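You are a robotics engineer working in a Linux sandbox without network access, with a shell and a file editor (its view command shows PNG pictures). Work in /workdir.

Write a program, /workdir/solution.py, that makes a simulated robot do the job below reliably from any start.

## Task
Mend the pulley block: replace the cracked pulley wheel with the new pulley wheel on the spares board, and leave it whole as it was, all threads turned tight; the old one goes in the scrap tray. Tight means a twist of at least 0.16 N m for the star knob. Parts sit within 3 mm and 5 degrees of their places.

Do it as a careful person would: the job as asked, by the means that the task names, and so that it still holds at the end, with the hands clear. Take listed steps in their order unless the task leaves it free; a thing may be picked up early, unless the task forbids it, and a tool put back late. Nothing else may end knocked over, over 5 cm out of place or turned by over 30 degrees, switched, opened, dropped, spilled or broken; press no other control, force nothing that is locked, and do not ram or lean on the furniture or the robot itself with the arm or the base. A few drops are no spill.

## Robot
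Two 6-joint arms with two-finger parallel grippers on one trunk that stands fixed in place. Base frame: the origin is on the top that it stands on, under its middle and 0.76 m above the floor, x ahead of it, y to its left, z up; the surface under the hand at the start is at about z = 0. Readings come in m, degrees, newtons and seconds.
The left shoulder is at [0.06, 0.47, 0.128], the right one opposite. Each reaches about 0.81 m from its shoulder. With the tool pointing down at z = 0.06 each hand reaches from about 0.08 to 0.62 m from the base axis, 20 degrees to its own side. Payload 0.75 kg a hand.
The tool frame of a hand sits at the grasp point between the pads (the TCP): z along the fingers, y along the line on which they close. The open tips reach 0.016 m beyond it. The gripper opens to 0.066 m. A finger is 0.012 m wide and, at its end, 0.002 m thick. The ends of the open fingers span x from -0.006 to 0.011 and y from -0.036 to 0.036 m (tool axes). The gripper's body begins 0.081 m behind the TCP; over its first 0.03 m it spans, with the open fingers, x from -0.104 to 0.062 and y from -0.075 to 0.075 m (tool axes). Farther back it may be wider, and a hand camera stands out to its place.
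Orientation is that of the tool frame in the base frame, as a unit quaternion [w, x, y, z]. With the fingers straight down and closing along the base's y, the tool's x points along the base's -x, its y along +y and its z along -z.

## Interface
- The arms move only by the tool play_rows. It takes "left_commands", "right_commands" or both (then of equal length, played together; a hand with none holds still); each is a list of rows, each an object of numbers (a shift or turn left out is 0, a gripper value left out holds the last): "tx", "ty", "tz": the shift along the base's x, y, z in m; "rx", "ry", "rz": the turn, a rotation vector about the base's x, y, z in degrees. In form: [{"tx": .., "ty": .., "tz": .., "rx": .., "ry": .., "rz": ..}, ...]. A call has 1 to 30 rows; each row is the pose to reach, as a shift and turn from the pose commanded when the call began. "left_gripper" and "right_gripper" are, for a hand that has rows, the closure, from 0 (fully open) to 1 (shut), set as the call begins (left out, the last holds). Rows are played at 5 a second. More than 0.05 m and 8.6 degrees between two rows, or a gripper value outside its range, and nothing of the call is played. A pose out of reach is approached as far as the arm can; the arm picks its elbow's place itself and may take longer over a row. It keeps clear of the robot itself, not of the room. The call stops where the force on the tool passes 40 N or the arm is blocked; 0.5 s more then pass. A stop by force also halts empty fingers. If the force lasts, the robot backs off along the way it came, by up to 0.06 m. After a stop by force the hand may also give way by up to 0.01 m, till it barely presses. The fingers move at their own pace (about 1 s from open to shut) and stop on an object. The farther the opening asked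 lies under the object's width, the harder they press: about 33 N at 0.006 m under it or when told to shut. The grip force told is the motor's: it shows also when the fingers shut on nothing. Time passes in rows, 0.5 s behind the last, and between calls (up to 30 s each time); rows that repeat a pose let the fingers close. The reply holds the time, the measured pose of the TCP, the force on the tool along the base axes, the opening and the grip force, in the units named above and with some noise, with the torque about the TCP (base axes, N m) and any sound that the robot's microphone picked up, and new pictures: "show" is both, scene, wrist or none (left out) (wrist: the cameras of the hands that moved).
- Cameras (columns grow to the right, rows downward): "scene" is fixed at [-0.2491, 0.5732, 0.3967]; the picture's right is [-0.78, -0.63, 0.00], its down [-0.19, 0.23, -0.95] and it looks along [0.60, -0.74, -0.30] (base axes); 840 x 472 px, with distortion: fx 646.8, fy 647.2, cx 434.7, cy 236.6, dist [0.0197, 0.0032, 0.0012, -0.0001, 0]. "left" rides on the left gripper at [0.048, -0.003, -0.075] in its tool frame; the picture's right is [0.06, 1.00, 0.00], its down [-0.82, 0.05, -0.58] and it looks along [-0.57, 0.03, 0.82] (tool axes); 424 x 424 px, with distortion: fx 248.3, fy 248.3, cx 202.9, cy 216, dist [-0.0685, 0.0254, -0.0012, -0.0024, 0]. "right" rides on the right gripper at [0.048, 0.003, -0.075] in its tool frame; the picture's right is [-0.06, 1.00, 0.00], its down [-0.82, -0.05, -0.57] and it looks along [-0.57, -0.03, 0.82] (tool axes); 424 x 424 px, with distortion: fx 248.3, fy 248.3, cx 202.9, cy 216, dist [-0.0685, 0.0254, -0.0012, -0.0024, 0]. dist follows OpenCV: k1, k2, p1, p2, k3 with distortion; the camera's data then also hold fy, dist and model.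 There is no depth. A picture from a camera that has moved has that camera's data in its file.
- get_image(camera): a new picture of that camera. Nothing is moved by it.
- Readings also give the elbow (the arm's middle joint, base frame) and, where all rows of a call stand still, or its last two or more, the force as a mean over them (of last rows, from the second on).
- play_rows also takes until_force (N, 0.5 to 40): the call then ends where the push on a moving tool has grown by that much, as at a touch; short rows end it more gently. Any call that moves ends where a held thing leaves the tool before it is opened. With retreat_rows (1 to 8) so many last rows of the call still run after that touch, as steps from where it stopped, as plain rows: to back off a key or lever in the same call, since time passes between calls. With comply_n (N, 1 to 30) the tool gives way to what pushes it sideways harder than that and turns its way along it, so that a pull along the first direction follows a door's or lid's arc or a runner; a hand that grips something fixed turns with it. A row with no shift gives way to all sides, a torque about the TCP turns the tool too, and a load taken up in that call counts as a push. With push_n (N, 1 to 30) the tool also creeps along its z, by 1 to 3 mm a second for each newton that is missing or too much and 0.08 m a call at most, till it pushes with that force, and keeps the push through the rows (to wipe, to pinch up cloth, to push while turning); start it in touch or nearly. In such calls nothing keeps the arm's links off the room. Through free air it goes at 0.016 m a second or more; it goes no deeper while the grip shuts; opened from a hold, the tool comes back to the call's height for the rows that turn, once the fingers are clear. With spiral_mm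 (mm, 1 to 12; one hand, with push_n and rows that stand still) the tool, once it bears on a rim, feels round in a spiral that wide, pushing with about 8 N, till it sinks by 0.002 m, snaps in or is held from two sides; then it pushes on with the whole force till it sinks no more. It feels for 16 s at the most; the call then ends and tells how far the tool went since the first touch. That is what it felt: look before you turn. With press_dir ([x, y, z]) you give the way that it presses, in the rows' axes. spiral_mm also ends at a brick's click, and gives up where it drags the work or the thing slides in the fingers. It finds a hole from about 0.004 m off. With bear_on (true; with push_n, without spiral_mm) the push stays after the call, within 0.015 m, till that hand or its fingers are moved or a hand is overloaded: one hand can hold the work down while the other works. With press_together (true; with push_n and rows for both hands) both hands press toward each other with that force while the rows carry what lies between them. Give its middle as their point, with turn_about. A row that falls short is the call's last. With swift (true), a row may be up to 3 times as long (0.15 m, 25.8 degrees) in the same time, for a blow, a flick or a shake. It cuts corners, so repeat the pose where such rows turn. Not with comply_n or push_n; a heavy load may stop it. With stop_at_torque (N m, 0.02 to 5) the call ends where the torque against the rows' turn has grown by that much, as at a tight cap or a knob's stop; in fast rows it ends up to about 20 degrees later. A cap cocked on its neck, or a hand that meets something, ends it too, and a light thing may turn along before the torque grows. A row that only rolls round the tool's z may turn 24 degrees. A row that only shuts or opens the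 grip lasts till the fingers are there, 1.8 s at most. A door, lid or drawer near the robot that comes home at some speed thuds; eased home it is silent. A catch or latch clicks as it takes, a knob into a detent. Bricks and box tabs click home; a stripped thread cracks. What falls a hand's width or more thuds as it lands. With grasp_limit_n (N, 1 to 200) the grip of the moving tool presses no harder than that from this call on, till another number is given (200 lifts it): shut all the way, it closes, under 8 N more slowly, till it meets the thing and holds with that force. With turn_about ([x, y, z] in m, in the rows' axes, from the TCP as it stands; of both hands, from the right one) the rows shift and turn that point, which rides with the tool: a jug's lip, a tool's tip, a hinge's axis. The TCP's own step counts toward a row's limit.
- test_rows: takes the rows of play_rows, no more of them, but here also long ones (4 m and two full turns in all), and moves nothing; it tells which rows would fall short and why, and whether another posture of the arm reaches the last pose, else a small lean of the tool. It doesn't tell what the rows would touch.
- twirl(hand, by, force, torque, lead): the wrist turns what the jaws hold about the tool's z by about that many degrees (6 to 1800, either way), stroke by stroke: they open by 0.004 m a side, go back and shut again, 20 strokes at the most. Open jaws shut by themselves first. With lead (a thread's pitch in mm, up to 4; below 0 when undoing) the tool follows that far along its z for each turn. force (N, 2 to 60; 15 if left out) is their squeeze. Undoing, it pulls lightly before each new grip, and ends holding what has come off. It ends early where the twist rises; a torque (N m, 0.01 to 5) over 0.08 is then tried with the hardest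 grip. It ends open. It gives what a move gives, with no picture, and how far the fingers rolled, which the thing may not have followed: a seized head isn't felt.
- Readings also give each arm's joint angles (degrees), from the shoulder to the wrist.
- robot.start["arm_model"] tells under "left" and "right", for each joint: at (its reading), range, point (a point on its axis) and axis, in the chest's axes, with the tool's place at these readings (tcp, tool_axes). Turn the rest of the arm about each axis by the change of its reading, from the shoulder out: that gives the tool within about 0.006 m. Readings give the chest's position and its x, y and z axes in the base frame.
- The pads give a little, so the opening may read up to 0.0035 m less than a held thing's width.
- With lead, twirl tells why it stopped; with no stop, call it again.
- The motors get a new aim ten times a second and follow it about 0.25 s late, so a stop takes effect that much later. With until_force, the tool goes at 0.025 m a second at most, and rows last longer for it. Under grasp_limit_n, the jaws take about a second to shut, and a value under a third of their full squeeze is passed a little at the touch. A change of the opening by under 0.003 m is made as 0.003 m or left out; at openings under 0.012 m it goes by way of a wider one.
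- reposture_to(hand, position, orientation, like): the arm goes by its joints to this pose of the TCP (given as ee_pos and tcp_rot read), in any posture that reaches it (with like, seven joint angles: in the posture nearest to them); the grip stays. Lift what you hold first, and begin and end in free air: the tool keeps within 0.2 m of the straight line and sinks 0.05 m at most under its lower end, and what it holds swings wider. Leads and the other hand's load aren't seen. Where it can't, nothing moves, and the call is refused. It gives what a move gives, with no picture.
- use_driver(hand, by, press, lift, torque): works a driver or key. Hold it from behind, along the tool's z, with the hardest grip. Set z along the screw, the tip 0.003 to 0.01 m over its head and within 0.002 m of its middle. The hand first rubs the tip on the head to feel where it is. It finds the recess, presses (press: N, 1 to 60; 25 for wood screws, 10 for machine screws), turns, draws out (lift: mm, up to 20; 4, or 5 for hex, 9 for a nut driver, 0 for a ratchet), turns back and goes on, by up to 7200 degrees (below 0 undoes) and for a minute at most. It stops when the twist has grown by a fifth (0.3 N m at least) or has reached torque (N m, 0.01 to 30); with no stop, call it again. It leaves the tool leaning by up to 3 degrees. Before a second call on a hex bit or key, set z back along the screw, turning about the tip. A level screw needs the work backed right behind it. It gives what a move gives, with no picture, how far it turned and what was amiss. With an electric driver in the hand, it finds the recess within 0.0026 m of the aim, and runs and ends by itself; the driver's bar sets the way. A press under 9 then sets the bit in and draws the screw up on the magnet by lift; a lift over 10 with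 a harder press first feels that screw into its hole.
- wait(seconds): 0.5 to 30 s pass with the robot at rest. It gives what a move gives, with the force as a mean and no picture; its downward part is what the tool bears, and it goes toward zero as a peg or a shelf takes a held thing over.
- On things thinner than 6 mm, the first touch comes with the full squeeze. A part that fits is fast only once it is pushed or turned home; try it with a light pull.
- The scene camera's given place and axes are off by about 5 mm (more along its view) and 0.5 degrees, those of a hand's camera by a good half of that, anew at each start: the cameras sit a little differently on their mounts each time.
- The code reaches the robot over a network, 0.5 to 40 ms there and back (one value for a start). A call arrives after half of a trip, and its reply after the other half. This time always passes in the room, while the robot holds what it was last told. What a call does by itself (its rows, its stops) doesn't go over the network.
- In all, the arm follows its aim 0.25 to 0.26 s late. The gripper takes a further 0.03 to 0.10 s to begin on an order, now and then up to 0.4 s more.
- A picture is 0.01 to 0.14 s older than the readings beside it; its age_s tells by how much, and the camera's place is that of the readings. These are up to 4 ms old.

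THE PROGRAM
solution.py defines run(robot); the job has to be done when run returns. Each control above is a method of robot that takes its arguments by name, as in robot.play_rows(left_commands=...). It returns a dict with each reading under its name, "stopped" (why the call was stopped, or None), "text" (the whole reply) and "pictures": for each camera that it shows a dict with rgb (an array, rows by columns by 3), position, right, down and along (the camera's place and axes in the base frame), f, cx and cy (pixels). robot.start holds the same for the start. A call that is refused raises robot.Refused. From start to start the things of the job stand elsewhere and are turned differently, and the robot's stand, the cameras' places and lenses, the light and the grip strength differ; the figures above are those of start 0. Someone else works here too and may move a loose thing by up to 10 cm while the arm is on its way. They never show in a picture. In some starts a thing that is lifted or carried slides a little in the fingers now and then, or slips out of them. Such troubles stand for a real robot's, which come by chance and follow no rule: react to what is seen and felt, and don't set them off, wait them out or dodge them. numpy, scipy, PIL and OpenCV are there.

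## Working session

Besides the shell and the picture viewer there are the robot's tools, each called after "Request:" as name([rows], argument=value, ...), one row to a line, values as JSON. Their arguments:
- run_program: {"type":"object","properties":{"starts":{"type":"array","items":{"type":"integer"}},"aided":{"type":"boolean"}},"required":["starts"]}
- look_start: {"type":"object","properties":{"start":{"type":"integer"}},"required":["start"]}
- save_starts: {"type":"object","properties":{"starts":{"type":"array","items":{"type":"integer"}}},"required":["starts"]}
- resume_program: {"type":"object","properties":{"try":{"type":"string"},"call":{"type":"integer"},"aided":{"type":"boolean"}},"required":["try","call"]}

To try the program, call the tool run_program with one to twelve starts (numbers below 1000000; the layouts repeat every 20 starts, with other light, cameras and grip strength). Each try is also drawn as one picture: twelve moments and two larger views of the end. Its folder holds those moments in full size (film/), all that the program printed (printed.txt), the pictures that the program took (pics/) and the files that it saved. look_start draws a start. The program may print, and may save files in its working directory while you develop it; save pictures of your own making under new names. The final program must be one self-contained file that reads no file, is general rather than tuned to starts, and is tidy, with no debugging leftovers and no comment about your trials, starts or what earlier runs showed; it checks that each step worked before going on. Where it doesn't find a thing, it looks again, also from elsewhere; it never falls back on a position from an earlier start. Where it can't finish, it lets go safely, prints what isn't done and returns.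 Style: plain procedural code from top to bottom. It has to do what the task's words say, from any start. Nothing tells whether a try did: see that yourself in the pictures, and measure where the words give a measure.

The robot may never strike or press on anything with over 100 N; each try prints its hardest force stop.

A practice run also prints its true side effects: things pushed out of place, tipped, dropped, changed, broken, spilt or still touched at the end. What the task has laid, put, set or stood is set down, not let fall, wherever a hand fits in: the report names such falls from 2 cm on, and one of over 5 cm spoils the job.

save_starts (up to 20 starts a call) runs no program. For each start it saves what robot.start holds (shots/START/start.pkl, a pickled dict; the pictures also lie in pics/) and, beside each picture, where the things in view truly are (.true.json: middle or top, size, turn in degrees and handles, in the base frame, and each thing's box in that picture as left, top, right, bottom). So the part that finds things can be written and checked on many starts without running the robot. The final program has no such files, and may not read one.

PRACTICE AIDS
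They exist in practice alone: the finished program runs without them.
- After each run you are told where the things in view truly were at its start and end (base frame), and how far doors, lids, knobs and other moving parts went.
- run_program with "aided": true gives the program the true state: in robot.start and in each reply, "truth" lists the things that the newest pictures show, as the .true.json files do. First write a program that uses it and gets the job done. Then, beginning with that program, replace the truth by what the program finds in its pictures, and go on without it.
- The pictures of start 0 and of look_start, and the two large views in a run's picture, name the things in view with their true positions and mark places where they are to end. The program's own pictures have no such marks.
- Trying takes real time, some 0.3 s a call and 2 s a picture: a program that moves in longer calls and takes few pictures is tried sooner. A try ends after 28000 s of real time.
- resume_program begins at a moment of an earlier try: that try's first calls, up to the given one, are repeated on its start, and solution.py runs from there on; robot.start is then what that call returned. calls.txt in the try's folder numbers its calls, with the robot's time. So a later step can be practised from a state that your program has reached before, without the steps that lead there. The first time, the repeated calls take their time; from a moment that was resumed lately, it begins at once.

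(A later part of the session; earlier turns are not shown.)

Request:
run_program(starts=[0,1,3,4,5,6], aided=true)

```text
start 0: the program ran to its end; ended at 988 s after 474 calls; force stops 0; side effects: none; picture: runs/014_start0/film.png
truly, at the start (base frame, m): pulley bracket middle [0.221, -0.063, 0.038], turned -81.0 degrees; pulley wheel middle [0.212, -0.014, 0.031], turned -81.0 degrees; nylon washer middle [0.212, -0.014, 0.062], turned -81.0 degrees; pulley wheel middle [0.275, -0.379, 0.019], turned -87.0 degrees; nylon washer middle [0.229, -0.113, 0.062], turned -81.0 degrees; cover plate middle [0.221, -0.063, 0.054], turned -81.0 degrees; star knob middle [0.212, -0.014, 0.079], turned -81.0 degrees; star knob middle [0.229, -0.113, 0.079], turned -81.0 degrees; cracked pulley wheel middle [0.229, -0.113, 0.031], turned -81.0 degrees; scrap top [0.291, 0.169, 0.004], turned -89.0 degrees; scrap tray middle [0.291, 0.169, 0.016], turned -89.0 degrees; spares board middle [0.297, -0.343, 0.011], turned -96.0 degrees; pulley block leaflet middle [0.564, -0.145, 0.133], turned -96.0 degrees; table box left latch middle [0.337, -0.477, 0.119], turned to 148.0 degrees (shut 0.0, open 150.0); tee shirt middle [0.536, 0.41, 0.022], its own corners (two of the hem, then the upper outer ends) [[0.791, 0.296, 0.003], [0.791, 0.458, 0.009], [0.446, 0.505, 0.035], [0.435, 0.303, 0.046]], the middle of its top edge [0.315, 0.414, 0.008], 34% lying open
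truly, at the end (base frame, m): pulley bracket middle [0.219, -0.065, 0.038], turned -81.0 degrees; brass spacer middle [0.212, -0.015, 0.046], turned -81.0 degrees; pulley wheel middle [0.212, -0.015, 0.031], turned -81.0 degrees; nylon washer middle [0.333, -0.152, 0.004], turned -81.0 degrees; pulley wheel middle [0.227, -0.114, 0.031], turned -88.0 degrees; nylon washer middle [0.327, -0.097, 0.004], turned -81.0 degrees; cover plate middle [0.155, -0.072, 0.004], turned -81.0 degrees; star knob middle [0.316, -0.038, 0.013], turned 9.0 degrees; star knob middle [0.128, -0.12, 0.013], turned 9.0 degrees; cracked pulley wheel middle [0.285, 0.158, 0.014], turned -110.0 degrees; scrap top [0.291, 0.168, 0.004], turned -89.0 degrees; scrap tray middle [0.291, 0.168, 0.016], turned -89.0 degrees; spares board middle [0.297, -0.343, 0.011], turned -96.0 degrees; tee shirt middle [0.536, 0.41, 0.022], its own corners (two of the hem, then the upper outer ends) [[0.791, 0.296, 0.003], [0.791, 0.458, 0.009], [0.446, 0.505, 0.035], [0.435, 0.303, 0.046]], the middle of its top edge [0.315, 0.414, 0.008], 34% lying open; pulley block leaflet middle [0.564, -0.145, 0.133], turned -96.0 degrees; shorts middle [0.539, 0.609, 0.01], its own corners (two of the hem, then the upper outer ends) [[0.277, 0.706, 0.002], [0.327, 0.475, 0.002], [0.792, 0.538, 0.014], [0.737, 0.736, 0.002]], the middle of its top edge [0.772, 0.619, 0.006], 49% lying open
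truly, parts that move: table box left latch turns from 0 (shut) to 150 (open) degrees: 148 at the start, 148 to 148 on the way, 148 at the end
                                                                                                                                                                                                                                                                                                                                                                                                                                                                                                                                                                                                                                                                                                                                                                                                                                                                                                                                                                                                                                                                                                                                                                                                                                                                                                                                                                                                                                                                                                                                                                                                                                                                                                                                                                                                                                                                                                                                                                                                                                                                                                                                                                                                                                                                                                                                                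                                                                                                                                                                      
Trouble('the cover plate could not be gripped')
calls 474 real 598 sim 987.6

start 1: the program ran to its end; ended at 652 s after 318 calls; force stops 0; side effects: pb worn is still touched; picture: runs/014_start1/film.png
truly, at the start (base frame, m): pulley bracket middle [0.23, -0.156, 0.038], turned -111.0 degrees; pulley wheel middle [0.248, -0.109, 0.031], turned -111.0 degrees; nylon washer middle [0.248, -0.109, 0.062], turned -111.0 degrees; pulley wheel middle [0.268, -0.457, 0.019], turned -143.0 degrees; nylon washer middle [0.212, -0.202, 0.062], turned -111.0 degrees; cover plate middle [0.23, -0.156, 0.054], turned -111.0 degrees; star knob middle [0.248, -0.109, 0.079], turned -111.0 degrees; star knob middle [0.212, -0.202, 0.079], turned -111.0 degrees; cracked pulley wheel middle [0.212, -0.202, 0.031], turned -111.0 degrees; scrap top [0.265, 0.069, 0.004], turned -100.0 degrees; table box left latch middle [0.337, -0.577, 0.119], turned to 148.0 degrees (shut 0.0, open 150.0); spares board middle [0.309, -0.442, 0.011], turned -89.0 degrees; pulley block leaflet middle [0.501, -0.301, 0.133], turned -92.0 degrees; sports vest middle [0.52, 0.607, 0.037], its own corners (two of the hem, then the upper outer ends) [[0.314, 0.647, 0.002], [0.743, 0.584, 0.009], [0.613, 0.615, 0.041], [0.388, 0.648, 0.04]], the middle of its top edge [0.496, 0.621, 0.072], 30% lying open; shorts middle [0.539, 0.509, 0.01], its own corners (two of the hem, then the upper outer ends) [[0.277, 0.606, 0.002], [0.327, 0.375, 0.002], [0.792, 0.438, 0.014], [0.737, 0.636, 0.002]], the middle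 of its top edge [0.772, 0.52, 0.006], 49% lying open; tee shirt middle [0.536, 0.31, 0.022], its own corners (two of the hem, then the upper outer ends) [[0.791, 0.196, 0.003], [0.79, 0.359, 0.009], [0.446, 0.405, 0.035], [0.435, 0.203, 0.046]], the middle of its top edge [0.315, 0.314, 0.008], 34% lying open
truly, at the end (base frame, m): pulley bracket middle [0.228, -0.158, 0.038], turned -111.0 degrees; brass spacer middle [0.246, -0.111, 0.046], turned -111.0 degrees; pulley wheel middle [0.246, -0.111, 0.031], turned -111.0 degrees; nylon washer middle [0.296, -0.263, 0.004], turned -111.0 degrees; brass spacer middle [0.21, -0.205, 0.017], turned -111.0 degrees; brass spacer middle [0.316, -0.213, 0.005], turned -111.0 degrees; pulley wheel middle [0.268, -0.457, 0.019], turned -143.0 degrees; nylon washer middle [0.106, -0.189, 0.004], turned -111.0 degrees; cover plate middle [0.056, -0.155, 0.004], turned -111.0 degrees; star knob middle [0.155, -0.069, 0.013], turned -21.0 degrees; star knob middle [0.13, -0.135, 0.013], turned -21.0 degrees; cracked pulley wheel middle [0.308, -0.622, 0.24], turned -90.0 degrees; scrap top [0.265, 0.069, 0.004], turned -100.0 degrees; table box left latch middle [0.337, -0.577, 0.119], turned to 148.0 degrees (shut 0.0, open 150.0); storage box middle [0.34, -0.75, 0.08], turned -89.0 degrees; sports vest middle [0.52, 0.607, 0.037], its own corners (two of the hem, then the upper outer ends) [[0.314, 0.647, 0.002], [0.743, 0.584, 0.009], [0.613, 0.615, 0.041], [0.388, 0.648, 0.04]], the middle of its top edge [0.496, 0.621, 0.072], 30% lying open
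truly, parts that move: table box left latch turns from 0 (shut) to 150 (open) degrees: 148 at the start, 148 to 148 on the way, 148 at the end
                                                                                                                                                                                                                                                                                                                                                                                                                                                                                                                                                                                                                                                                                                                                                                                                                                                                                                                                                                                                                                                                                                                                                                                                                                                                                                                                                                                                                                                                                                                                                                                                                                                                                                                                                                                                                                                                                                                                                                                                                                                                                                                                                                                                                                                                                                                                                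                                                                                                                                                                              
Trouble('the scrap tray was not found')
calls 318 real 441 sim 652.4

start 3: the program ran to its end; ended at 1452 s after 653 calls; force stops 0; side effects: none; picture: runs/014_start3/film.png
truly, at the start (base frame, m): pulley bracket middle [0.181, -0.086, 0.038], turned -59.0 degrees; pulley wheel middle [0.155, -0.043, 0.031], turned -59.0 degrees; nylon washer middle [0.155, -0.043, 0.062], turned -59.0 degrees; pulley wheel middle [0.227, -0.423, 0.016], turned 87.0 degrees; nylon washer middle [0.207, -0.128, 0.062], turned -59.0 degrees; cover plate middle [0.181, -0.086, 0.054], turned -59.0 degrees; star knob middle [0.155, -0.043, 0.079], turned -59.0 degrees; star knob middle [0.207, -0.128, 0.079], turned -59.0 degrees; cracked pulley wheel middle [0.207, -0.128, 0.031], turned -59.0 degrees; pulley block leaflet middle [0.509, -0.087, 0.133], turned -97.0 degrees; scrap tray middle [0.196, 0.152, 0.016], turned -61.0 degrees; table box left latch middle [0.287, -0.527, 0.119], turned to 148.0 degrees (shut 0.0, open 150.0); spares board middle [0.301, -0.429, 0.011], turned -109.0 degrees; tee shirt middle [0.486, 0.36, 0.022], its own corners (two of the hem, then the upper outer ends) [[0.741, 0.246, 0.003], [0.74, 0.409, 0.009], [0.396, 0.455, 0.035], [0.385, 0.253, 0.046]], the middle of its top edge [0.265, 0.364, 0.008], 34% lying open
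truly, at the end (base frame, m): pulley bracket middle [0.177, -0.09, 0.038], turned -59.0 degrees; pulley wheel middle [0.151, -0.047, 0.031], turned -59.0 degrees; nylon washer middle [0.151, -0.047, 0.062], turned -59.0 degrees; pulley wheel middle [0.202, -0.133, 0.031], turned 112.0 degrees; nylon washer middle [0.203, -0.132, 0.062], turned -59.0 degrees; cover plate middle [0.176, -0.089, 0.054], turned -59.0 degrees; star knob middle [0.151, -0.047, 0.079], turned 156.0 degrees; star knob middle [0.203, -0.132, 0.079], turned -152.0 degrees; cracked pulley wheel middle [0.192, 0.139, 0.014], turned -102.0 degrees; pulley block leaflet middle [0.509, -0.087, 0.133], turned -97.0 degrees; tee shirt middle [0.486, 0.36, 0.022], its own corners (two of the hem, then the upper outer ends) [[0.741, 0.246, 0.003], [0.74, 0.409, 0.009], [0.396, 0.455, 0.035], [0.385, 0.253, 0.046]], the middle of its top edge [0.265, 0.364, 0.008], 34% lying open; scrap tray middle [0.196, 0.152, 0.016], turned -61.0 degrees; shorts middle [0.489, 0.559, 0.01], its own corners (two of the hem, then the upper outer ends) [[0.227, 0.656, 0.002], [0.277, 0.425, 0.002], [0.742, 0.488, 0.014], [0.687, 0.686, 0.002]], the middle of its top edge [0.722, 0.57, 0.006], 49% lying open; spares board middle [0.3, -0.429, 0.011], turned -109.0 degrees; sports vest middle [0.47, 0.657, 0.037], its own corners (two of the hem, then the upper outer ends) [[0.264, 0.697, 0.002], [0.693, 0.634, 0.009], [0.563, 0.665, 0.041], [0.338, 0.698, 0.04]], the middle of its top edge [0.446, 0.671, 0.072], 30% lying open; table box left latch middle [0.287, -0.527, 0.119], turned to 148.0 degrees (shut 0.0, open 150.0)
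truly, parts that move: table box left latch turns from 0 (shut) to 150 (open) degrees: 148 at the start, 148 to 148 on the way, 148 at the end
                                                                                                                                                                                                                                                                                                                                                                                                                                                                                                                                                                                                                                                                                                                                                                                                                                                                                                                                                                                                                                                                                                                                                                                                                                                                                                                                                                                                                                                                                                                                                                                                                                                                                                                                                                                                                                                                                                                                                                                                                                                                                                                                                                                                                                                                                                                                                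                                                                                                                                                                                                                
done
calls 653 real 940 sim 1451.8

start 4: the program ran to its end; ended at 1351 s after 620 calls; force stops 0; side effects: none; picture: runs/014_start4/film.png
truly, at the start (base frame, m): pulley bracket middle [0.388, -0.184, 0.038], turned -103.0 degrees; pulley wheel middle [0.399, -0.135, 0.031], turned -103.0 degrees; nylon washer middle [0.399, -0.135, 0.062], turned -103.0 degrees; pulley wheel middle [0.375, -0.456, 0.019], turned 115.0 degrees; nylon washer middle [0.376, -0.233, 0.062], turned -103.0 degrees; cover plate middle [0.388, -0.184, 0.054], turned -103.0 degrees; star knob middle [0.399, -0.135, 0.079], turned -103.0 degrees; star knob middle [0.376, -0.233, 0.079], turned -103.0 degrees; cracked pulley wheel middle [0.376, -0.233, 0.031], turned -103.0 degrees; scrap top [0.275, 0.108, 0.004], turned -90.0 degrees; scrap tray middle [0.275, 0.108, 0.016], turned -90.0 degrees; table box left latch middle [0.337, -0.527, 0.119], turned to 148.0 degrees (shut 0.0, open 150.0); spares board middle [0.351, -0.415, 0.011], turned -99.0 degrees; pulley block leaflet middle [0.59, -0.085, 0.133], turned -85.0 degrees
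truly, at the end (base frame, m): pulley bracket middle [0.382, -0.187, 0.038], turned -103.0 degrees; pulley wheel middle [0.393, -0.138, 0.031], turned -103.0 degrees; nylon washer middle [0.393, -0.138, 0.062], turned -103.0 degrees; pulley wheel middle [0.37, -0.235, 0.031], turned 105.0 degrees; nylon washer middle [0.37, -0.235, 0.062], turned -103.0 degrees; cover plate middle [0.382, -0.186, 0.054], turned -103.0 degrees; star knob middle [0.393, -0.138, 0.079], turned 132.0 degrees; star knob middle [0.37, -0.236, 0.079], turned 122.0 degrees; cracked pulley wheel middle [0.269, 0.092, 0.014], turned -111.0 degrees; scrap top [0.275, 0.108, 0.004], turned -90.0 degrees; spares board middle [0.351, -0.415, 0.011], turned -99.0 degrees; pulley block leaflet middle [0.59, -0.085, 0.133], turned -85.0 degrees; table box left latch middle [0.337, -0.527, 0.119], turned to 148.0 degrees (shut 0.0, open 150.0); tee shirt middle [0.536, 0.36, 0.022], its own corners (two of the hem, then the upper outer ends) [[0.791, 0.246, 0.003], [0.791, 0.408, 0.009], [0.446, 0.455, 0.035], [0.435, 0.253, 0.046]], the middle of its top edge [0.315, 0.364, 0.008], 34% lying open; shorts middle [0.539, 0.559, 0.01], its own corners (two of the hem, then the upper outer ends) [[0.277, 0.656, 0.002], [0.327, 0.425, 0.002], [0.792, 0.488, 0.014], [0.737, 0.686, 0.002]], the middle of its top edge [0.772, 0.569, 0.006], 49% lying open; sports vest middle [0.52, 0.657, 0.037], its own corners (two of the hem, then the upper outer ends) [[0.314, 0.697, 0.002], [0.743, 0.634, 0.009], [0.614, 0.665, 0.041], [0.388, 0.698, 0.04]], the middle of its top edge [0.496, 0.671, 0.072], 30% lying open
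truly, parts that move: table box left latch turns from 0 (shut) to 150 (open) degrees: 148 at the start, 148 to 148 on the way, 148 at the end
                                                                                                                                                                                                                                                                                                                                                                                                                                                                                                                                                                                                                                                                                                                                                                                                                                                                                                                                                                                                                                                                                                                                                                                                                                                                                                                                                                                                                                                                                                                                                                                                                                                                                                                                                                                                                                                                                                                                                                                                                                                                                                                                                                                                                                                                                                                                                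                                                                                                                                                                                                                
done
calls 620 real 910 sim 1350.7

start 5: the program ran to its end; ended at 1437 s after 659 calls; force stops 0; side effects: none; picture: runs/014_start5/film.png
truly, at the start (base frame, m): pulley bracket middle [0.311, -0.174, 0.038], turned -104.0 degrees; pulley wheel middle [0.323, -0.125, 0.031], turned -104.0 degrees; nylon washer middle [0.323, -0.125, 0.062], turned -104.0 degrees; pulley wheel middle [0.376, -0.47, 0.019], turned 84.0 degrees; nylon washer middle [0.299, -0.222, 0.062], turned -104.0 degrees; cover plate middle [0.311, -0.174, 0.054], turned -104.0 degrees; star knob middle [0.323, -0.125, 0.079], turned -104.0 degrees; star knob middle [0.299, -0.222, 0.079], turned -104.0 degrees; cracked pulley wheel middle [0.299, -0.222, 0.031], turned -104.0 degrees; scrap top [0.284, 0.083, 0.004], turned -88.0 degrees; scrap tray middle [0.284, 0.083, 0.016], turned -88.0 degrees; table box left latch middle [0.337, -0.577, 0.119], turned to 148.0 degrees (shut 0.0, open 150.0); spares board middle [0.312, -0.437, 0.011], turned -83.0 degrees; pulley block leaflet middle [0.565, -0.066, 0.133], turned -94.0 degrees; storage box middle [0.34, -0.75, 0.08], turned -89.0 degrees; tee shirt middle [0.536, 0.31, 0.022], its own corners (two of the hem, then the upper outer ends) [[0.791, 0.196, 0.003], [0.79, 0.359, 0.009], [0.446, 0.405, 0.035], [0.435, 0.203, 0.046]], the middle of its top edge [0.315, 0.314, 0.008], 34% lying open
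truly, at the end (base frame, m): pulley bracket middle [0.304, -0.177, 0.038], turned -104.0 degrees; pulley wheel middle [0.316, -0.128, 0.031], turned -104.0 degrees; nylon washer middle [0.316, -0.129, 0.062], turned -104.0 degrees; pulley wheel middle [0.292, -0.224, 0.031], turned 57.0 degrees; nylon washer middle [0.292, -0.225, 0.062], turned -104.0 degrees; cover plate middle [0.304, -0.176, 0.054], turned -104.0 degrees; star knob middle [0.316, -0.128, 0.079], turned 127.0 degrees; star knob middle [0.292, -0.225, 0.079], turned 124.0 degrees; cracked pulley wheel middle [0.278, 0.067, 0.014], turned -112.0 degrees; scrap top [0.284, 0.083, 0.004], turned -88.0 degrees; spares board middle [0.312, -0.437, 0.011], turned -83.0 degrees; pulley block leaflet middle [0.565, -0.066, 0.133], turned -94.0 degrees; table box left latch middle [0.337, -0.577, 0.119], turned to 148.0 degrees (shut 0.0, open 150.0); scrap tray middle [0.284, 0.083, 0.016], turned -88.0 degrees; shorts middle [0.539, 0.509, 0.01], its own corners (two of the hem, then the upper outer ends) [[0.277, 0.606, 0.002], [0.327, 0.375, 0.002], [0.792, 0.438, 0.014], [0.737, 0.636, 0.002]], the middle of its top edge [0.772, 0.52, 0.006], 49% lying open; tee shirt middle [0.536, 0.31, 0.022], its own corners (two of the hem, then the upper outer ends) [[0.791, 0.196, 0.003], [0.79, 0.359, 0.009], [0.446, 0.405, 0.035], [0.435, 0.203, 0.046]], the middle of its top edge [0.315, 0.314, 0.008], 34% lying open
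truly, parts that move: table box left latch turns from 0 (shut) to 150 (open) degrees: 148 at the start, 148 to 148 on the way, 148 at the end
                                                                                                                                                                                                                                                                                                                                                                                                                                                                                                                                                                                                                                                                                                                                                                                                                                                                                                                                                                                                                                                                                                                                                                                                                                                                                                                                                                                                                                                                                                                                                                                                                                                                                                                                                                                                                                                                                                                                                                                                                                                                                                                                                                                                                                                                                                                                                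                                                                                                                                                                                                                
done
calls 659 real 947 sim 1436.8

start 6: the program ran to its end; ended at 956 s after 453 calls; force stops 1, the hardest at 45 N; side effects: pb cover is still touched; picture: runs/014_start6/film.png
truly, at the start (base frame, m): pulley bracket middle [0.273, -0.113, 0.038], turned -94.0 degrees; pulley wheel middle [0.276, -0.063, 0.031], turned -94.0 degrees; nylon washer middle [0.276, -0.063, 0.062], turned -94.0 degrees; pulley wheel middle [0.202, -0.332, 0.018], turned 160.0 degrees; nylon washer middle [0.27, -0.163, 0.062], turned -94.0 degrees; cover plate middle [0.273, -0.113, 0.054], turned -94.0 degrees; star knob middle [0.276, -0.063, 0.079], turned -94.0 degrees; star knob middle [0.27, -0.163, 0.079], turned -94.0 degrees; cracked pulley wheel middle [0.27, -0.163, 0.031], turned -94.0 degrees; scrap top [0.196, 0.154, 0.004], turned -83.0 degrees; pulley block leaflet middle [0.508, -0.008, 0.133], turned -107.0 degrees; scrap tray middle [0.196, 0.154, 0.016], turned -83.0 degrees; spares board middle [0.268, -0.385, 0.011], turned -85.0 degrees; tee shirt middle [0.486, 0.36, 0.022], its own corners (two of the hem, then the upper outer ends) [[0.741, 0.246, 0.003], [0.741, 0.408, 0.009], [0.396, 0.455, 0.035], [0.385, 0.253, 0.046]], the middle of its top edge [0.265, 0.364, 0.008], 34% lying open
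truly, at the end (base frame, m): pulley bracket middle [0.27, -0.115, 0.038], turned -93.0 degrees; brass spacer middle [0.273, -0.065, 0.046], turned -93.0 degrees; pulley wheel middle [0.273, -0.065, 0.031], turned -93.0 degrees; nylon washer middle [0.115, -0.121, 0.004], turned -93.0 degrees; brass spacer middle [0.267, -0.165, 0.046], turned -95.0 degrees; pulley wheel middle [0.267, -0.165, 0.031], turned 142.0 degrees; nylon washer middle [0.176, -0.012, 0.004], turned -95.0 degrees; cover plate middle [0.168, -0.11, 0.205], turned -133.0 degrees; star knob middle [0.17, -0.074, 0.013], turned -4.0 degrees; star knob middle [0.169, -0.142, 0.013], turned -3.0 degrees; cracked pulley wheel middle [0.191, 0.144, 0.014], turned -102.0 degrees; scrap top [0.195, 0.154, 0.004], turned -83.0 degrees; tee shirt middle [0.486, 0.36, 0.022], its own corners (two of the hem, then the upper outer ends) [[0.741, 0.246, 0.003], [0.741, 0.408, 0.009], [0.396, 0.455, 0.035], [0.385, 0.253, 0.046]], the middle of its top edge [0.265, 0.364, 0.008], 34% lying open; scrap tray middle [0.195, 0.154, 0.016], turned -83.0 degrees; spares board middle [0.268, -0.385, 0.011], turned -85.0 degrees; shorts middle [0.489, 0.559, 0.01], its own corners (two of the hem, then the upper outer ends) [[0.227, 0.656, 0.002], [0.277, 0.425, 0.002], [0.742, 0.488, 0.014], [0.687, 0.686, 0.002]], the middle of its top edge [0.722, 0.569, 0.006], 49% lying open
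truly, parts that move: table box left latch turns from 0 (shut) to 150 (open) degrees: 148 at the start, 142 to 150 on the way, 149.5 at the end
                                                                                                                                                                                                                                                                                                                                                                                                                                                                                                                                                                                                                                                                                                                                                                                                                                                                                                                                                                                                                                                                                                                                                                                                                                                                                                                                                                                                                                                                                                                                                                                                                                                                                                                                                                                                                                                                                                                                                                                                                                                                                                                                                                                                                                                                                                                                              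                                                                                                                                                                        
Trouble('the pulley block was lost from sight')
calls 453 real 597 sim 955.9
```

```bash
cd /workdir && wc -l src/* && ls runs | tail -30
```

```text
  258 src/a_geom.py
  122 src/b_fit.py
  208 src/c_move.py
  134 src/d_block.py
  209 src/e_parts.py
   59 src/f_bench.py
  215 src/g_handle.py
  115 src/h_knob.py
   84 src/z_run.py
 1404 total
002_start0
003_start0
003_start4
004_start7
005_start2
006_start2
007_start2
008_start2
009_start2
010_start2
011_start2
012_start2
013_start0
013_start1
013_start3
013_start4
014_start0
014_start1
014_start3
014_start4
014_start5
014_start6
```

```bash
cd /workdir && cat src/a_geom.py src/b_fit.py src/c_move.py
```

```text
import itertools
import types

import cv2
import numpy as np
from scipy.optimize import least_squares
from scipy.spatial.transform import Rotation

MM = 0.001
UP = np.array([0.0, 0.0, 1.0])
JOINTS = [0, 1, 3, 4, 5, 6]

JAW = 0.066  # widest opening of the fingers
TIP = 0.0173  # from the TCP to the fingertips
CARRY = 0.125  # height of the TCP at which a held part clears the block

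# The block, in its own frame: x runs through both studs, z up from the bench.
BASE_HALF = (0.115, 0.045)
BASE_TOP = 0.012
STUD_X = 0.05
STUD_SHOULDER = 0.062
STUD_TOP = 0.076
KNOB_FOOT = 0.0665
PITCH = 0.00125

S = types.SimpleNamespace()  # what the program knows at the moment


class Trouble(Exception):
    """A step did not work and cannot be repeated."""


class Slipped(Exception):
    """The held part has left the fingers."""


# ---------------------------------------------------------------- geometry

def pose(rot=None, pos=(0, 0, 0)):
    out = np.eye(4)
    if rot is not None:
        out[:3, :3] = rot
    out[:3, 3] = pos
    return out


def turn(vector):
    return cv2.Rodrigues(np.asarray(vector, float))[0]


def yaw(degrees):
    return turn(UP * np.radians(degrees))


def twist(six):
    return pose(turn(six[3:]), six[:3])


def inv(a):
    return pose(a[:3, :3].T, -a[:3, :3].T @ a[:3, 3])


def apply(a, points):
    return np.asarray(points) @ a[:3, :3].T + a[:3, 3]


def shifted(a, by):
    return pose(a[:3, :3], a[:3, 3] + by)


def at_height(a, z):
    return shifted(a, (z - a[2, 3]) * UP)


def gap(a, b):
    """Shift and turn (base axes) that take pose b to pose a."""
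    return np.r_[a[:3, 3] - b[:3, 3], Rotation.from_matrix(a[:3, :3] @ b[:3, :3].T).as_rotvec()]


def norm(v):
    return float(np.linalg.norm(v))


def heading(v):
    return float(np.degrees(np.arctan2(v[1], v[0])))


def wrapped(angle, period=360.0):
    return (angle + period / 2) % period - period / 2


def bearing(a):
    return heading(a[:3, 0])


def upright(position, head):
    return pose(yaw(head), position)


def tilt(a):
    return float(np.degrees(np.arccos(np.clip(a[2, 2], -1, 1))))


def pointing_down(head, lean=0.0):
    """Fingers down, camera facing the given heading; lean swings the fingertips that way."""
    return yaw(head) @ turn([0, -np.radians(lean), 0]) @ np.diag([-1.0, 1.0, -1.0])


def ring(radius, z, x=0.0, y=0.0, count=24):
    a = np.linspace(0, 2 * np.pi, count, endpoint=False)
    return np.c_[x + radius * np.cos(a), y + radius * np.sin(a), np.full(count, z)]


def cylinder(radius, low, high, x=0.0):
    return np.r_[ring(radius, low, x), ring(radius, high, x)]


def box(half_x, half_y, low, high):
    return np.array([[x, y, z] for x in (-half_x, half_x) for y in (-half_y, half_y) for z in (low, high)])


def from_axis(points, at, half):
    """Level distance of points from a line that runs that far either way along a pose's x."""
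    local = apply(inv(upright(at[:3, 3], bearing(at))), points)
    return np.hypot(np.maximum(np.abs(local[..., 0]) - half, 0), local[..., 1])


# ---------------------------------------------------------------- the arm's model

def read_arm_model(start):
    model = start["arm_model"]["right"]
    chest = np.array(start["chest position"])
    axes = np.array(model["axis"])[JOINTS]
    S.axes = axes / np.linalg.norm(axes, axis=1)[:, None]
    S.points = np.array(model["point"])[JOINTS] + chest
    S.at = np.array(model["at"])[JOINTS]
    S.limits = np.array(model["range"])[JOINTS]
    S.tool = pose(Rotation.from_matrix(np.array(model["tool_axes"]).T).as_matrix(), model["tcp"] + chest)


def chain(q):
    """Tool pose, joint axes and points on them at the joint angles q."""
    total, axes, points = np.eye(4), [], []
    for axis, point, angle in zip(S.axes, S.points, np.radians(q - S.at)):
        axes.append(total[:3, :3] @ axis)
        points.append(apply(total, point))
        rot = turn(axis * angle)
        total = total @ pose(rot, point - rot @ point)
    return total @ S.tool, np.array(axes), np.array(points)


def solve_joints(target, q):
    q = np.array(q, float)
    for _ in range(60):
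        tool, axes, points = chain(q)
        jac = np.r_[np.cross(axes, tool[:3, 3] - points).T, axes.T]
        step = np.linalg.solve(jac.T @ jac + 1e-6 * np.eye(6), jac.T @ gap(target, tool))
        size = np.abs(step).max()
        q += np.degrees(step) * min(1.0, 0.3 / (size + 1e-12))
        if size < 1e-6:
            break
    return q


def read_pose(reply):
    w, x, y, z = reply["right_tcp_rot"]
    return pose(Rotation.from_quat([x, y, z, w]).as_matrix(), reply["right_ee_pos"])


def read_joints(reply):
    return solve_joints(read_pose(reply), np.array(reply["right_joint angles"])[JOINTS])


def levers(q):
    """The lever on which the hand's weight bends each joint, in metres."""
    tool, axes, points = chain(q)
    return np.einsum("ij,ij->i", np.cross(apply(tool, [0.01, 0, -0.12]) - points, -UP), axes)


def joint_errors(lever, cal):
    """True joint angles less the read ones: a zero error and a bend under load."""
    return cal[:6] + cal[6:12] * lever


def true_pose(q):
    return chain(q + joint_errors(levers(q), S.cal))[0]


def joints_for(target, near):
    q = solve_joints(target, near)
    return q - joint_errors(levers(q), S.cal)


def outward(point):
    """Heading from the shoulder to a point."""
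    return heading(point[:2] - S.points[0, :2])


def joints_near(target, near):
    """Joint angles for a true pose, with the wrist's roll inside its range."""
    seed = np.array(near, float)
    seed[0] = outward(target[:3, 3])
    seed[5] = wrapped(seed[0] - heading(-target[:3, 0]))
    return joints_for(target, seed)


def reachable(target):
    q = joints_near(target, [0, 20, 100, 0, 60, 0])
    inside = (q > S.limits[:, 0] + 4).all() and (q < S.limits[:, 1] - 4).all() and q[2] > 25
    return inside and norm(gap(target, true_pose(q))) < 0.005


def camera_mount(cal):
    return S.nominal_mount @ twist(np.r_[cal[12:15] * MM, np.radians(cal[15:18])])


# ---------------------------------------------------------------- pictures

def camera_of(pic):
    return true_pose(pic["q"]) @ camera_mount(S.cal)


def project(pic, points):
    """Pixels of points given in the camera's frame."""
    z = np.maximum(points[..., 2], 1e-3)
    x, y = points[..., 0] / z, points[..., 1] / z
    k1, k2, p1, p2, k3 = pic["dist"]
    r = np.minimum(x * x + y * y, 2.5)
    g = 1 + r * (k1 + r * (k2 + r * k3))
    return np.stack([pic["f"] * (x * g + 2 * p1 * x * y + p2 * (r + 2 * x * x)) + pic["cx"],
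                     pic["fy"] * (y * g + p1 * (r + 2 * y * y) + 2 * p2 * x * y) + pic["cy"]], -1)


def rays(pic, pixels):
    matrix = np.array([[pic["f"], 0, pic["cx"]], [0, pic["fy"], pic["cy"]], [0, 0, 1]])
    flat = cv2.undistortPoints(np.asarray(pixels, float).reshape(-1, 1, 2), matrix, np.array(pic["dist"]))
    return np.c_[flat[:, 0], np.ones(len(flat))]


def on_plane(pic, pixels, z):
    camera = camera_of(pic)
    ray = rays(pic, pixels) @ camera[:3, :3].T
    return camera[:3, 3] + ray * ((z - camera[2, 3]) / np.minimum(ray[:, 2], -1e-3))[:, None]


def sample(image, pixels, fill=None):
    maps = np.clip(pixels, -99, 9999).astype(np.float32).reshape(len(pixels), -1, 2)
    border = cv2.BORDER_REPLICATE if fill is None else cv2.BORDER_CONSTANT
    out = cv2.remap(image, maps, None, cv2.INTER_LINEAR, borderMode=border, borderValue=fill or 0)
    return out.reshape(pixels.shape[:-1] + image.shape[2:])


def paint(mask, pic, points):
    """Marks the outline of a convex body, given by points in the camera's frame."""
    points = points[points[:, 2] > 0.005]
    if len(points) > 2:
        pixels = np.clip(project(pic, points), -3000, 3000)
        cv2.fillConvexPoly(mask, cv2.convexHull(np.round(pixels).astype(np.int32)), 1)


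# ---------------------------------------------------------------- outlines

# One finger in the tool's frame, with y counted outward from its pad.
FINGER = np.array([[9, 0, 16], [-1, 0, 16], [9, 2, 16], [-1, 2, 16], [-7, 1, -21], [11.5, 1, -21], [11, 20, -21],
                   [-7, 20, -21], [-13, 2, -70], [13, 2, -70], [13, 50, -35], [13, 40, -70]]) * MM
FINGER_SLIDE = np.array([[x, y, z] for x in (-12, 15) for y in (22, 75) for z in (-36, -60)]) * MM


def hidden(pic, bodies=()):
    """Mask of what the fingers and the given convex bodies (points in the base frame) cover."""
    mask = np.zeros(pic["rgb"].shape[:2], np.uint8)
    from_tool = inv(camera_mount(S.cal))
    for side in (1, -1):
        for shape in (FINGER, FINGER_SLIDE):
            paint(mask, pic, apply(from_tool, (shape + [0, pic["opening"] / 2, 0]) * [1, side, 1]))
    from_base = inv(camera_of(pic))
    for body in bodies:
        paint(mask, pic, apply(from_base, body))
    mask[[0, -1]] = 1
    mask[:, [0, -1]] = 1
    return cv2.dilate(mask, np.ones((3, 3), np.uint8))


def edges(points, along, outward, foot=None):
    """Rows of an outline: point, direction, outward side, and the height at which the edge shows
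    when its wall faces the camera."""
    return np.c_[points, along, outward, points[:, 2] if foot is None else np.full(len(points), foot)]


def edge_line(a, b, count, outward, foot=None):
    a, b = np.array(a, float), np.array(b, float)
    points = a + np.linspace(0, 1, count)[:, None] * (b - a)
    return edges(points, np.tile((b - a) / norm(b - a), (count, 1)), np.tile(outward, (count, 1)), foot)


def edge_ring(radius, z, count, x=0.0, y=0.0, foot=None):
    out = ring(1.0, 0.0, count=count)
    return edges(ring(radius, z, x, y, count), np.cross(UP, out), out, foot)


def edge_box(half_x, half_y, z, step, corner, foot=None):
    """A rectangle with round corners."""
    x, y = half_x - corner, half_y - corner
    pieces = []
    for s in (1, -1):
        pieces.append(edge_line([-x, s * half_y, z], [x, s * half_y, z], int(2 * x / step), [0, s, 0], foot))
        pieces.append(edge_line([s * half_x, -y, z], [s * half_x, y, z], int(3 * y / step), [s, 0, 0], foot))
        for t in (1, -1):
            arc = edge_ring(corner, z, 4 * int(2 * corner / step + 1), s * x, t * y, foot)
            pieces.append(arc[(s * arc[:, 6] > 0.1) & (t * arc[:, 7] > 0.1)])
    return np.concatenate(pieces)


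def facing(outline, eye):
    """The points of an outline as they show from one or many places given in its own frame."""
    toward = ((eye[..., None, :] - outline[:, :3]) * outline[:, 6:9]).sum(-1) > 0
    return outline[:, :3] + (toward * (outline[:, 9] - outline[:, 2]))[..., None] * UP


def measure_edges(view, seen, outline, reach, contrast):
    """Looks across the projected outline for the steepest change of a colour image, or for the
    steepest outward rise of a grey one."""
    pic, image, mask = view
    points = facing(outline, inv(seen)[:3, 3])
    pixels = project(pic, apply(seen, points))
    along = project(pic, apply(seen, points + 1e-4 * outline[:, 3:6])) - pixels
    across = project(pic, apply(seen, points + 1e-4 * outline[:, 6:9])) - pixels
    normal = np.c_[along[:, 1], -along[:, 0]] / (np.linalg.norm(along, axis=1)[:, None] + 1e-12)
    normal *= np.where((normal * across).sum(1) < 0, -1, 1)[:, None]
    steps = np.arange(-reach - 1, reach + 1.01, 0.25)
    lines = pixels[:, None] + steps[None, :, None] * normal[:, None]
    profile = sample(image, lines)
    rise = profile[:, 6:] - profile[:, :-6]
    if rise.ndim == 3:
        rise = np.linalg.norm(rise, axis=2)
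    rise[sample(mask, lines[:, 3:-3], fill=1) > 0] = 0
    steps, rows = steps[3:-3], np.arange(len(outline))
    best = np.clip((rise * (1 - 0.5 * (steps / (reach + 1)) ** 2)).argmax(1), 1, len(steps) - 2)
    before, peak, after = rise[rows, best - 1], rise[rows, best], rise[rows, best + 1]
    offset = steps[best] + 0.125 * np.clip((before - after) / np.minimum(before - 2 * peak + after, -1e-6), -4, 4)
    visible = sample(mask, pixels, fill=1) == 0
    found = visible & (peak > contrast) & (np.minimum(before, after) > 0) & (np.abs(offset) < reach)
    return points[found], (pixels + offset[:, None] * normal)[found], normal[found], int(visible.sum())


def fit_outline(view, outline, guess, spread, reaches, contrast=5):
    """Fits a thing's pose to the edges in a view: a picture, the image to search and a mask.

    spread says how far (mm and degrees, in the thing's axes) the pose may be off the guess.
    """
    spread = np.r_[np.array(spread[:3]) * MM, np.radians(spread[3:])]
    seen, six = inv(camera_of(view[0])) @ guess, np.zeros(6)
    for reach in reaches:
        points, goal, normal, visible = measure_edges(view, seen @ twist(six), outline, reach, contrast)

        def misfit(x):
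            return ((project(view[0], apply(seen @ twist(x), points)) - goal) * normal).sum(1)

        for _ in range(4):
            miss = misfit(six)
            jac = np.stack([(misfit(six + 1e-6 * e) - miss) / 1e-6 for e in np.eye(6)], 1)
            scale = max(0.4, reach / 4)
            weight = 1 / (1 + (miss / scale) ** 2) / (2 * scale) ** 2
            info = (jac * weight[:, None]).T @ jac
            six -= np.linalg.solve(info + np.diag(spread ** -2), jac.T @ (weight * miss) + six / spread ** 2)
    good = int((np.abs(misfit(six)) < 0.8).sum())
    return types.SimpleNamespace(at=guess @ twist(six), info=info, good=good, share=good / max(1, visible))


def smooth(pic):
    return cv2.GaussianBlur(pic["rgb"].astype(np.float32), (0, 0), 0.9)


def colours(pic):
    """The picture, with its dark tones lifted."""
    return cv2.GaussianBlur(np.sqrt(pic["rgb"].astype(np.float32) * 255), (0, 0), 0.6)


def brightness(pic):
    return cv2.GaussianBlur(pic["rgb"][..., 0].astype(np.float32), (0, 0), 0.6)


# ---------------------------------------------------------------- moving

PRELOAD = np.array([0.5, 0.5, 0.8, 0.7, 0.8, 0.7])  # run-up of each joint before a fine stop, degrees


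def note(reply):
    S.reply = reply
    S.q = read_joints(reply)
    if reply.get("stopped"):
        restart_aim()
    if S.held and opening() < S.held.kind.width - 0.008:
        raise Slipped


def hand():
    return true_pose(S.q)


def opening():
    return S.reply["right_finger_gap"]


def row_of(six):
    return dict(zip(("tx", "ty", "tz", "rx", "ry", "rz"), map(float, np.r_[six[:3], np.degrees(six[3:])])))


def lag_terms(q, sides):
    """How far the aim must lead the joints is these terms times S.lag: each joint's sag, its friction
    on the side that it came from, and the offset (mm, degrees) of the robot's aim from ours."""
    tool, axes, points = chain(q)
    back = np.linalg.pinv(np.r_[np.cross(axes, tool[:3, 3] - points).T, axes.T], 1e-3)
    return np.c_[np.eye(6), np.diag(sides), np.degrees(back[:, :3]) * MM, back[:, 3:] @ tool[:3, :3]]


def learn_lag():
    """One step of a Kalman filter, after the arm has come to rest in free air."""
    terms = lag_terms(S.q, S.sides)
    gain = S.lag_cover @ terms.T @ np.linalg.inv(terms @ S.lag_cover @ terms.T + np.eye(6) * 0.13 ** 2)
    S.lag = S.lag + gain @ np.clip(S.aim - S.q - terms @ S.lag, -1.5, 1.5)
    S.lag_cover = S.lag_cover - gain @ terms @ S.lag_cover


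def doubt_lag(sag):
    S.lag_cover = S.lag_cover + np.diag(np.r_[sag * np.array([0.4, 1, 1, 0.4, 0.6, 0.4]), [sag / 8] * 6, [0] * 6] ** 2)


def restart_aim():
    """After a stop the robot aims at where the hand stands."""
    S.goal, S.aim, S.sides = S.q.copy(), S.q.copy(), np.zeros(6)
    S.lag[12:] = 0
    S.lag_cover[12:], S.lag_cover[:, 12:] = 0, 0
    S.lag_cover[12:, 12:] = np.diag([3, 3, 4, 0.7, 0.7, 0.5]) ** 2
    doubt_lag(0.3)


def play(path, free=True, **options):
    """Plays a path of joint angles. Returns False if the robot stopped it."""
    doubt_lag(0.08 + 0.01 * min(15, np.abs(path[-1] - S.goal)[1:5].max()))
    aims = [S.aim]
    for q in path:
        S.sides = np.clip(S.sides + (q - S.goal) / 0.08, -1, 1)
        S.goal = q
        last, aim = aims[-1], q + lag_terms(q, S.sides) @ S.lag
        step = gap(chain(aim)[0], chain(last)[0])
        rolls_only = np.abs(aim - last)[:5].max() < 0.6
        count = int(max(norm(step[:3]) / 0.045, np.degrees(norm(step[3:])) / (23.5 if rolls_only else 8))) + 1
        aims += [last + (aim - last) * (k + 1) / count for k in range(count)]
    aims = aims[1:]
    while aims:
        batch, aims = aims[:30], aims[30:]
        first = chain(S.aim)[0]
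        S.aim = batch[-1]
        note(S.robot.play_rows(right_commands=[row_of(gap(chain(a)[0], first)) for a in batch], **options))
        if S.reply["stopped"]:
            return False
    if free:
        learn_lag()
    return True


def line(start, target, step=0.025, ease=True):
    """Joint angles along a straight way from the joint angles start to a true pose."""
    first = true_pose(start)
    way = gap(target, first)
    roll = joints_near(target, start)[5] - start[5]
    swing = np.radians(wrapped(heading(-target[:3, 0]) - heading(-first[:3, 0])))
    needed = np.radians(outward(target[:3, 3]) - outward(first[:3, 3]) - roll)
    swing += 2 * np.pi * np.round((needed - swing) / (2 * np.pi))
    rest = Rotation.from_matrix(turn(-swing * UP) @ target[:3, :3] @ first[:3, :3].T).as_rotvec()
    count = int(np.ceil(max(norm(way[:3]) / step, np.degrees(np.hypot(swing, norm(rest))) / 5.5, 1)))
    shares = list(np.arange(1, count + 1) / count)
    if ease and norm(way[:3]) / count > 0.004:
        shares = [0.4 / count] + shares[:-1] + [1 - 0.4 / count, 1 - 0.1 / count, 1]
    path, q = [], start
    for share in shares:
        q = joints_for(pose(turn(share * swing * UP) @ turn(share * rest) @ first[:3, :3],
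                            first[:3, 3] + share * way[:3]), q)
        path.append(q)
    return path


def move(*targets, step=0.025, free=True, **options):
    path = [S.goal]
    for target in targets:
        path += line(path[-1], target, step)
    return play(path[1:] + [path[-1]], free, **options)


def aimed():
    return true_pose(S.goal)


def travel(target, over=CARRY):
    """Goes to a pose through free air: up, across and down."""
    for attempt in range(3):
        here = aimed()
        stops = [target]
        if norm(gap(target, here)[:2]) > 0.012 or norm(gap(target, here)[3:]) > 0.3:
            height = over + 0.03 * attempt
            stops = [at_height(p, height) for p in (here, target) if p[2, 3] < height - 0.004] + stops
        if move(*stops):
            return
    raise Trouble("the arm is blocked")


def creep(z, step=0.0015):
    """Moves straight up or down where the hand may meet something; returns how far it stays short."""
    start = aimed()
    move(at_height(start, z), step=step, free=False)
    return (z - hand()[2, 3]) * np.sign(z - start[2, 3])


def measure_drag():
    """The force that the joints' friction alone shows while the hand rises here."""
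    creep(aimed()[2, 3] + 0.012, 0.002)
    S.drag = -S.reply["right_ft_force"][2]


def held_back():
    """Whether something holds the rising hand back."""
    return -S.reply["right_ft_force"][2] > S.drag + 6.5


def settle(target, within=0.5 * MM, tries=5):
    """Stops at a pose as closely as the joints allow, with each joint ready to go on downward."""
    if norm(gap(target, aimed())[:3]) > 0.005 or norm(gap(target, aimed())[3:]) > 0.1:
        move(shifted(target, 0.003 * UP))
    for attempt in range(tries):
        q = joints_near(target, S.goal)
        lower = joints_for(shifted(target, -0.01 * UP), q) - q
        run_up = PRELOAD * np.array([1, np.sign(lower[1]), np.sign(lower[2]), -1, np.sign(lower[4]), 1])
        play([q - run_up * k for k in (1, 1, 0.7, 0.45, 0.25, 0.1, 0, 0)])
        miss = gap(target, hand())
        if max(norm(miss[:2]), abs(miss[2]) / 2) < within * (1 + 0.2 * attempt) and norm(miss[3:]) < 0.012:
            return


def grip(width):
    """Sets the opening; 0 shuts the fingers."""
    note(S.robot.play_rows(right_commands=[{}] * 3, right_gripper=float(np.clip(1 - width / JAW, 0, 1))))


def spin(degrees, rise=0.0, rate=20, **options):
    """Rolls the wrist alone, anticlockwise from above, while the hand rises that far."""
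    count = int(abs(degrees) / rate) + 1
    start = S.goal.copy()
    end = joints_for(shifted(true_pose(start), rise * UP), start) if rise else start.copy()
    end[5] = start[5] - degrees
    return play([start + (end - start) * min(1, (k + 1) / count) for k in range(count + 1)], **options)


def measure_friction():
    """Rocks all joints to and fro, so that the filter learns how far each trails its aim."""
    middle, swing = S.goal.copy(), np.array([2.0, 2.5, -2.5, -2.0, 2.5, 2.0])
    for side in (1, -1, 1, -1):
        play([middle + swing * side * k for k in (-0.3, 0.3, 0.7, 0.9, 1, 1)])


def clear_left_arm():
    """The left arm is not needed: it goes to its own side."""
    way = np.array([0.3, 0.42, 0.28]) - S.reply["left_ee_pos"]
    if way[1] > 0:
        count = int(norm(way) / 0.03) + 2
        note(S.robot.play_rows(left_commands=[row_of(np.r_[way * (k + 1) / count, 0, 0, 0]) for k in range(count)]))


def look():
    """A picture from the hand, with the joint angles and the opening that go with it."""
    note(S.robot.play_rows(right_commands=[{}], show="wrist"))
    return dict(S.reply["pictures"]["right"], q=S.q.copy(), opening=opening())


def start_up(robot):
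    S.robot, S.held = robot, None
    read_arm_model(robot.start)
    note(robot.start)
    pic = robot.start["pictures"]["right"]
    axes = Rotation.from_matrix(np.c_[pic["right"], pic["down"], pic["along"]]).as_matrix()
    S.nominal_mount = inv(read_pose(robot.start)) @ pose(axes, pic["position"])
    S.cal = np.zeros(18)
    S.lag = np.r_[np.zeros(6), 0.14, 1.0, 0.45, 0.1, 0.25, 0.22, np.zeros(6)]
    S.lag_cover = np.diag(np.r_[0.2, 1, 1, 0.2, 1, 0.2, 0.06, 0.3, 0.2, 0.06, 0.12, 0.12, np.zeros(6)]) ** 2
    S.views, S.finger_view, S.block = [], None, None
    S.things, S.pics, S.taken = [], [], []
    restart_aim()
    learn_lag()
```

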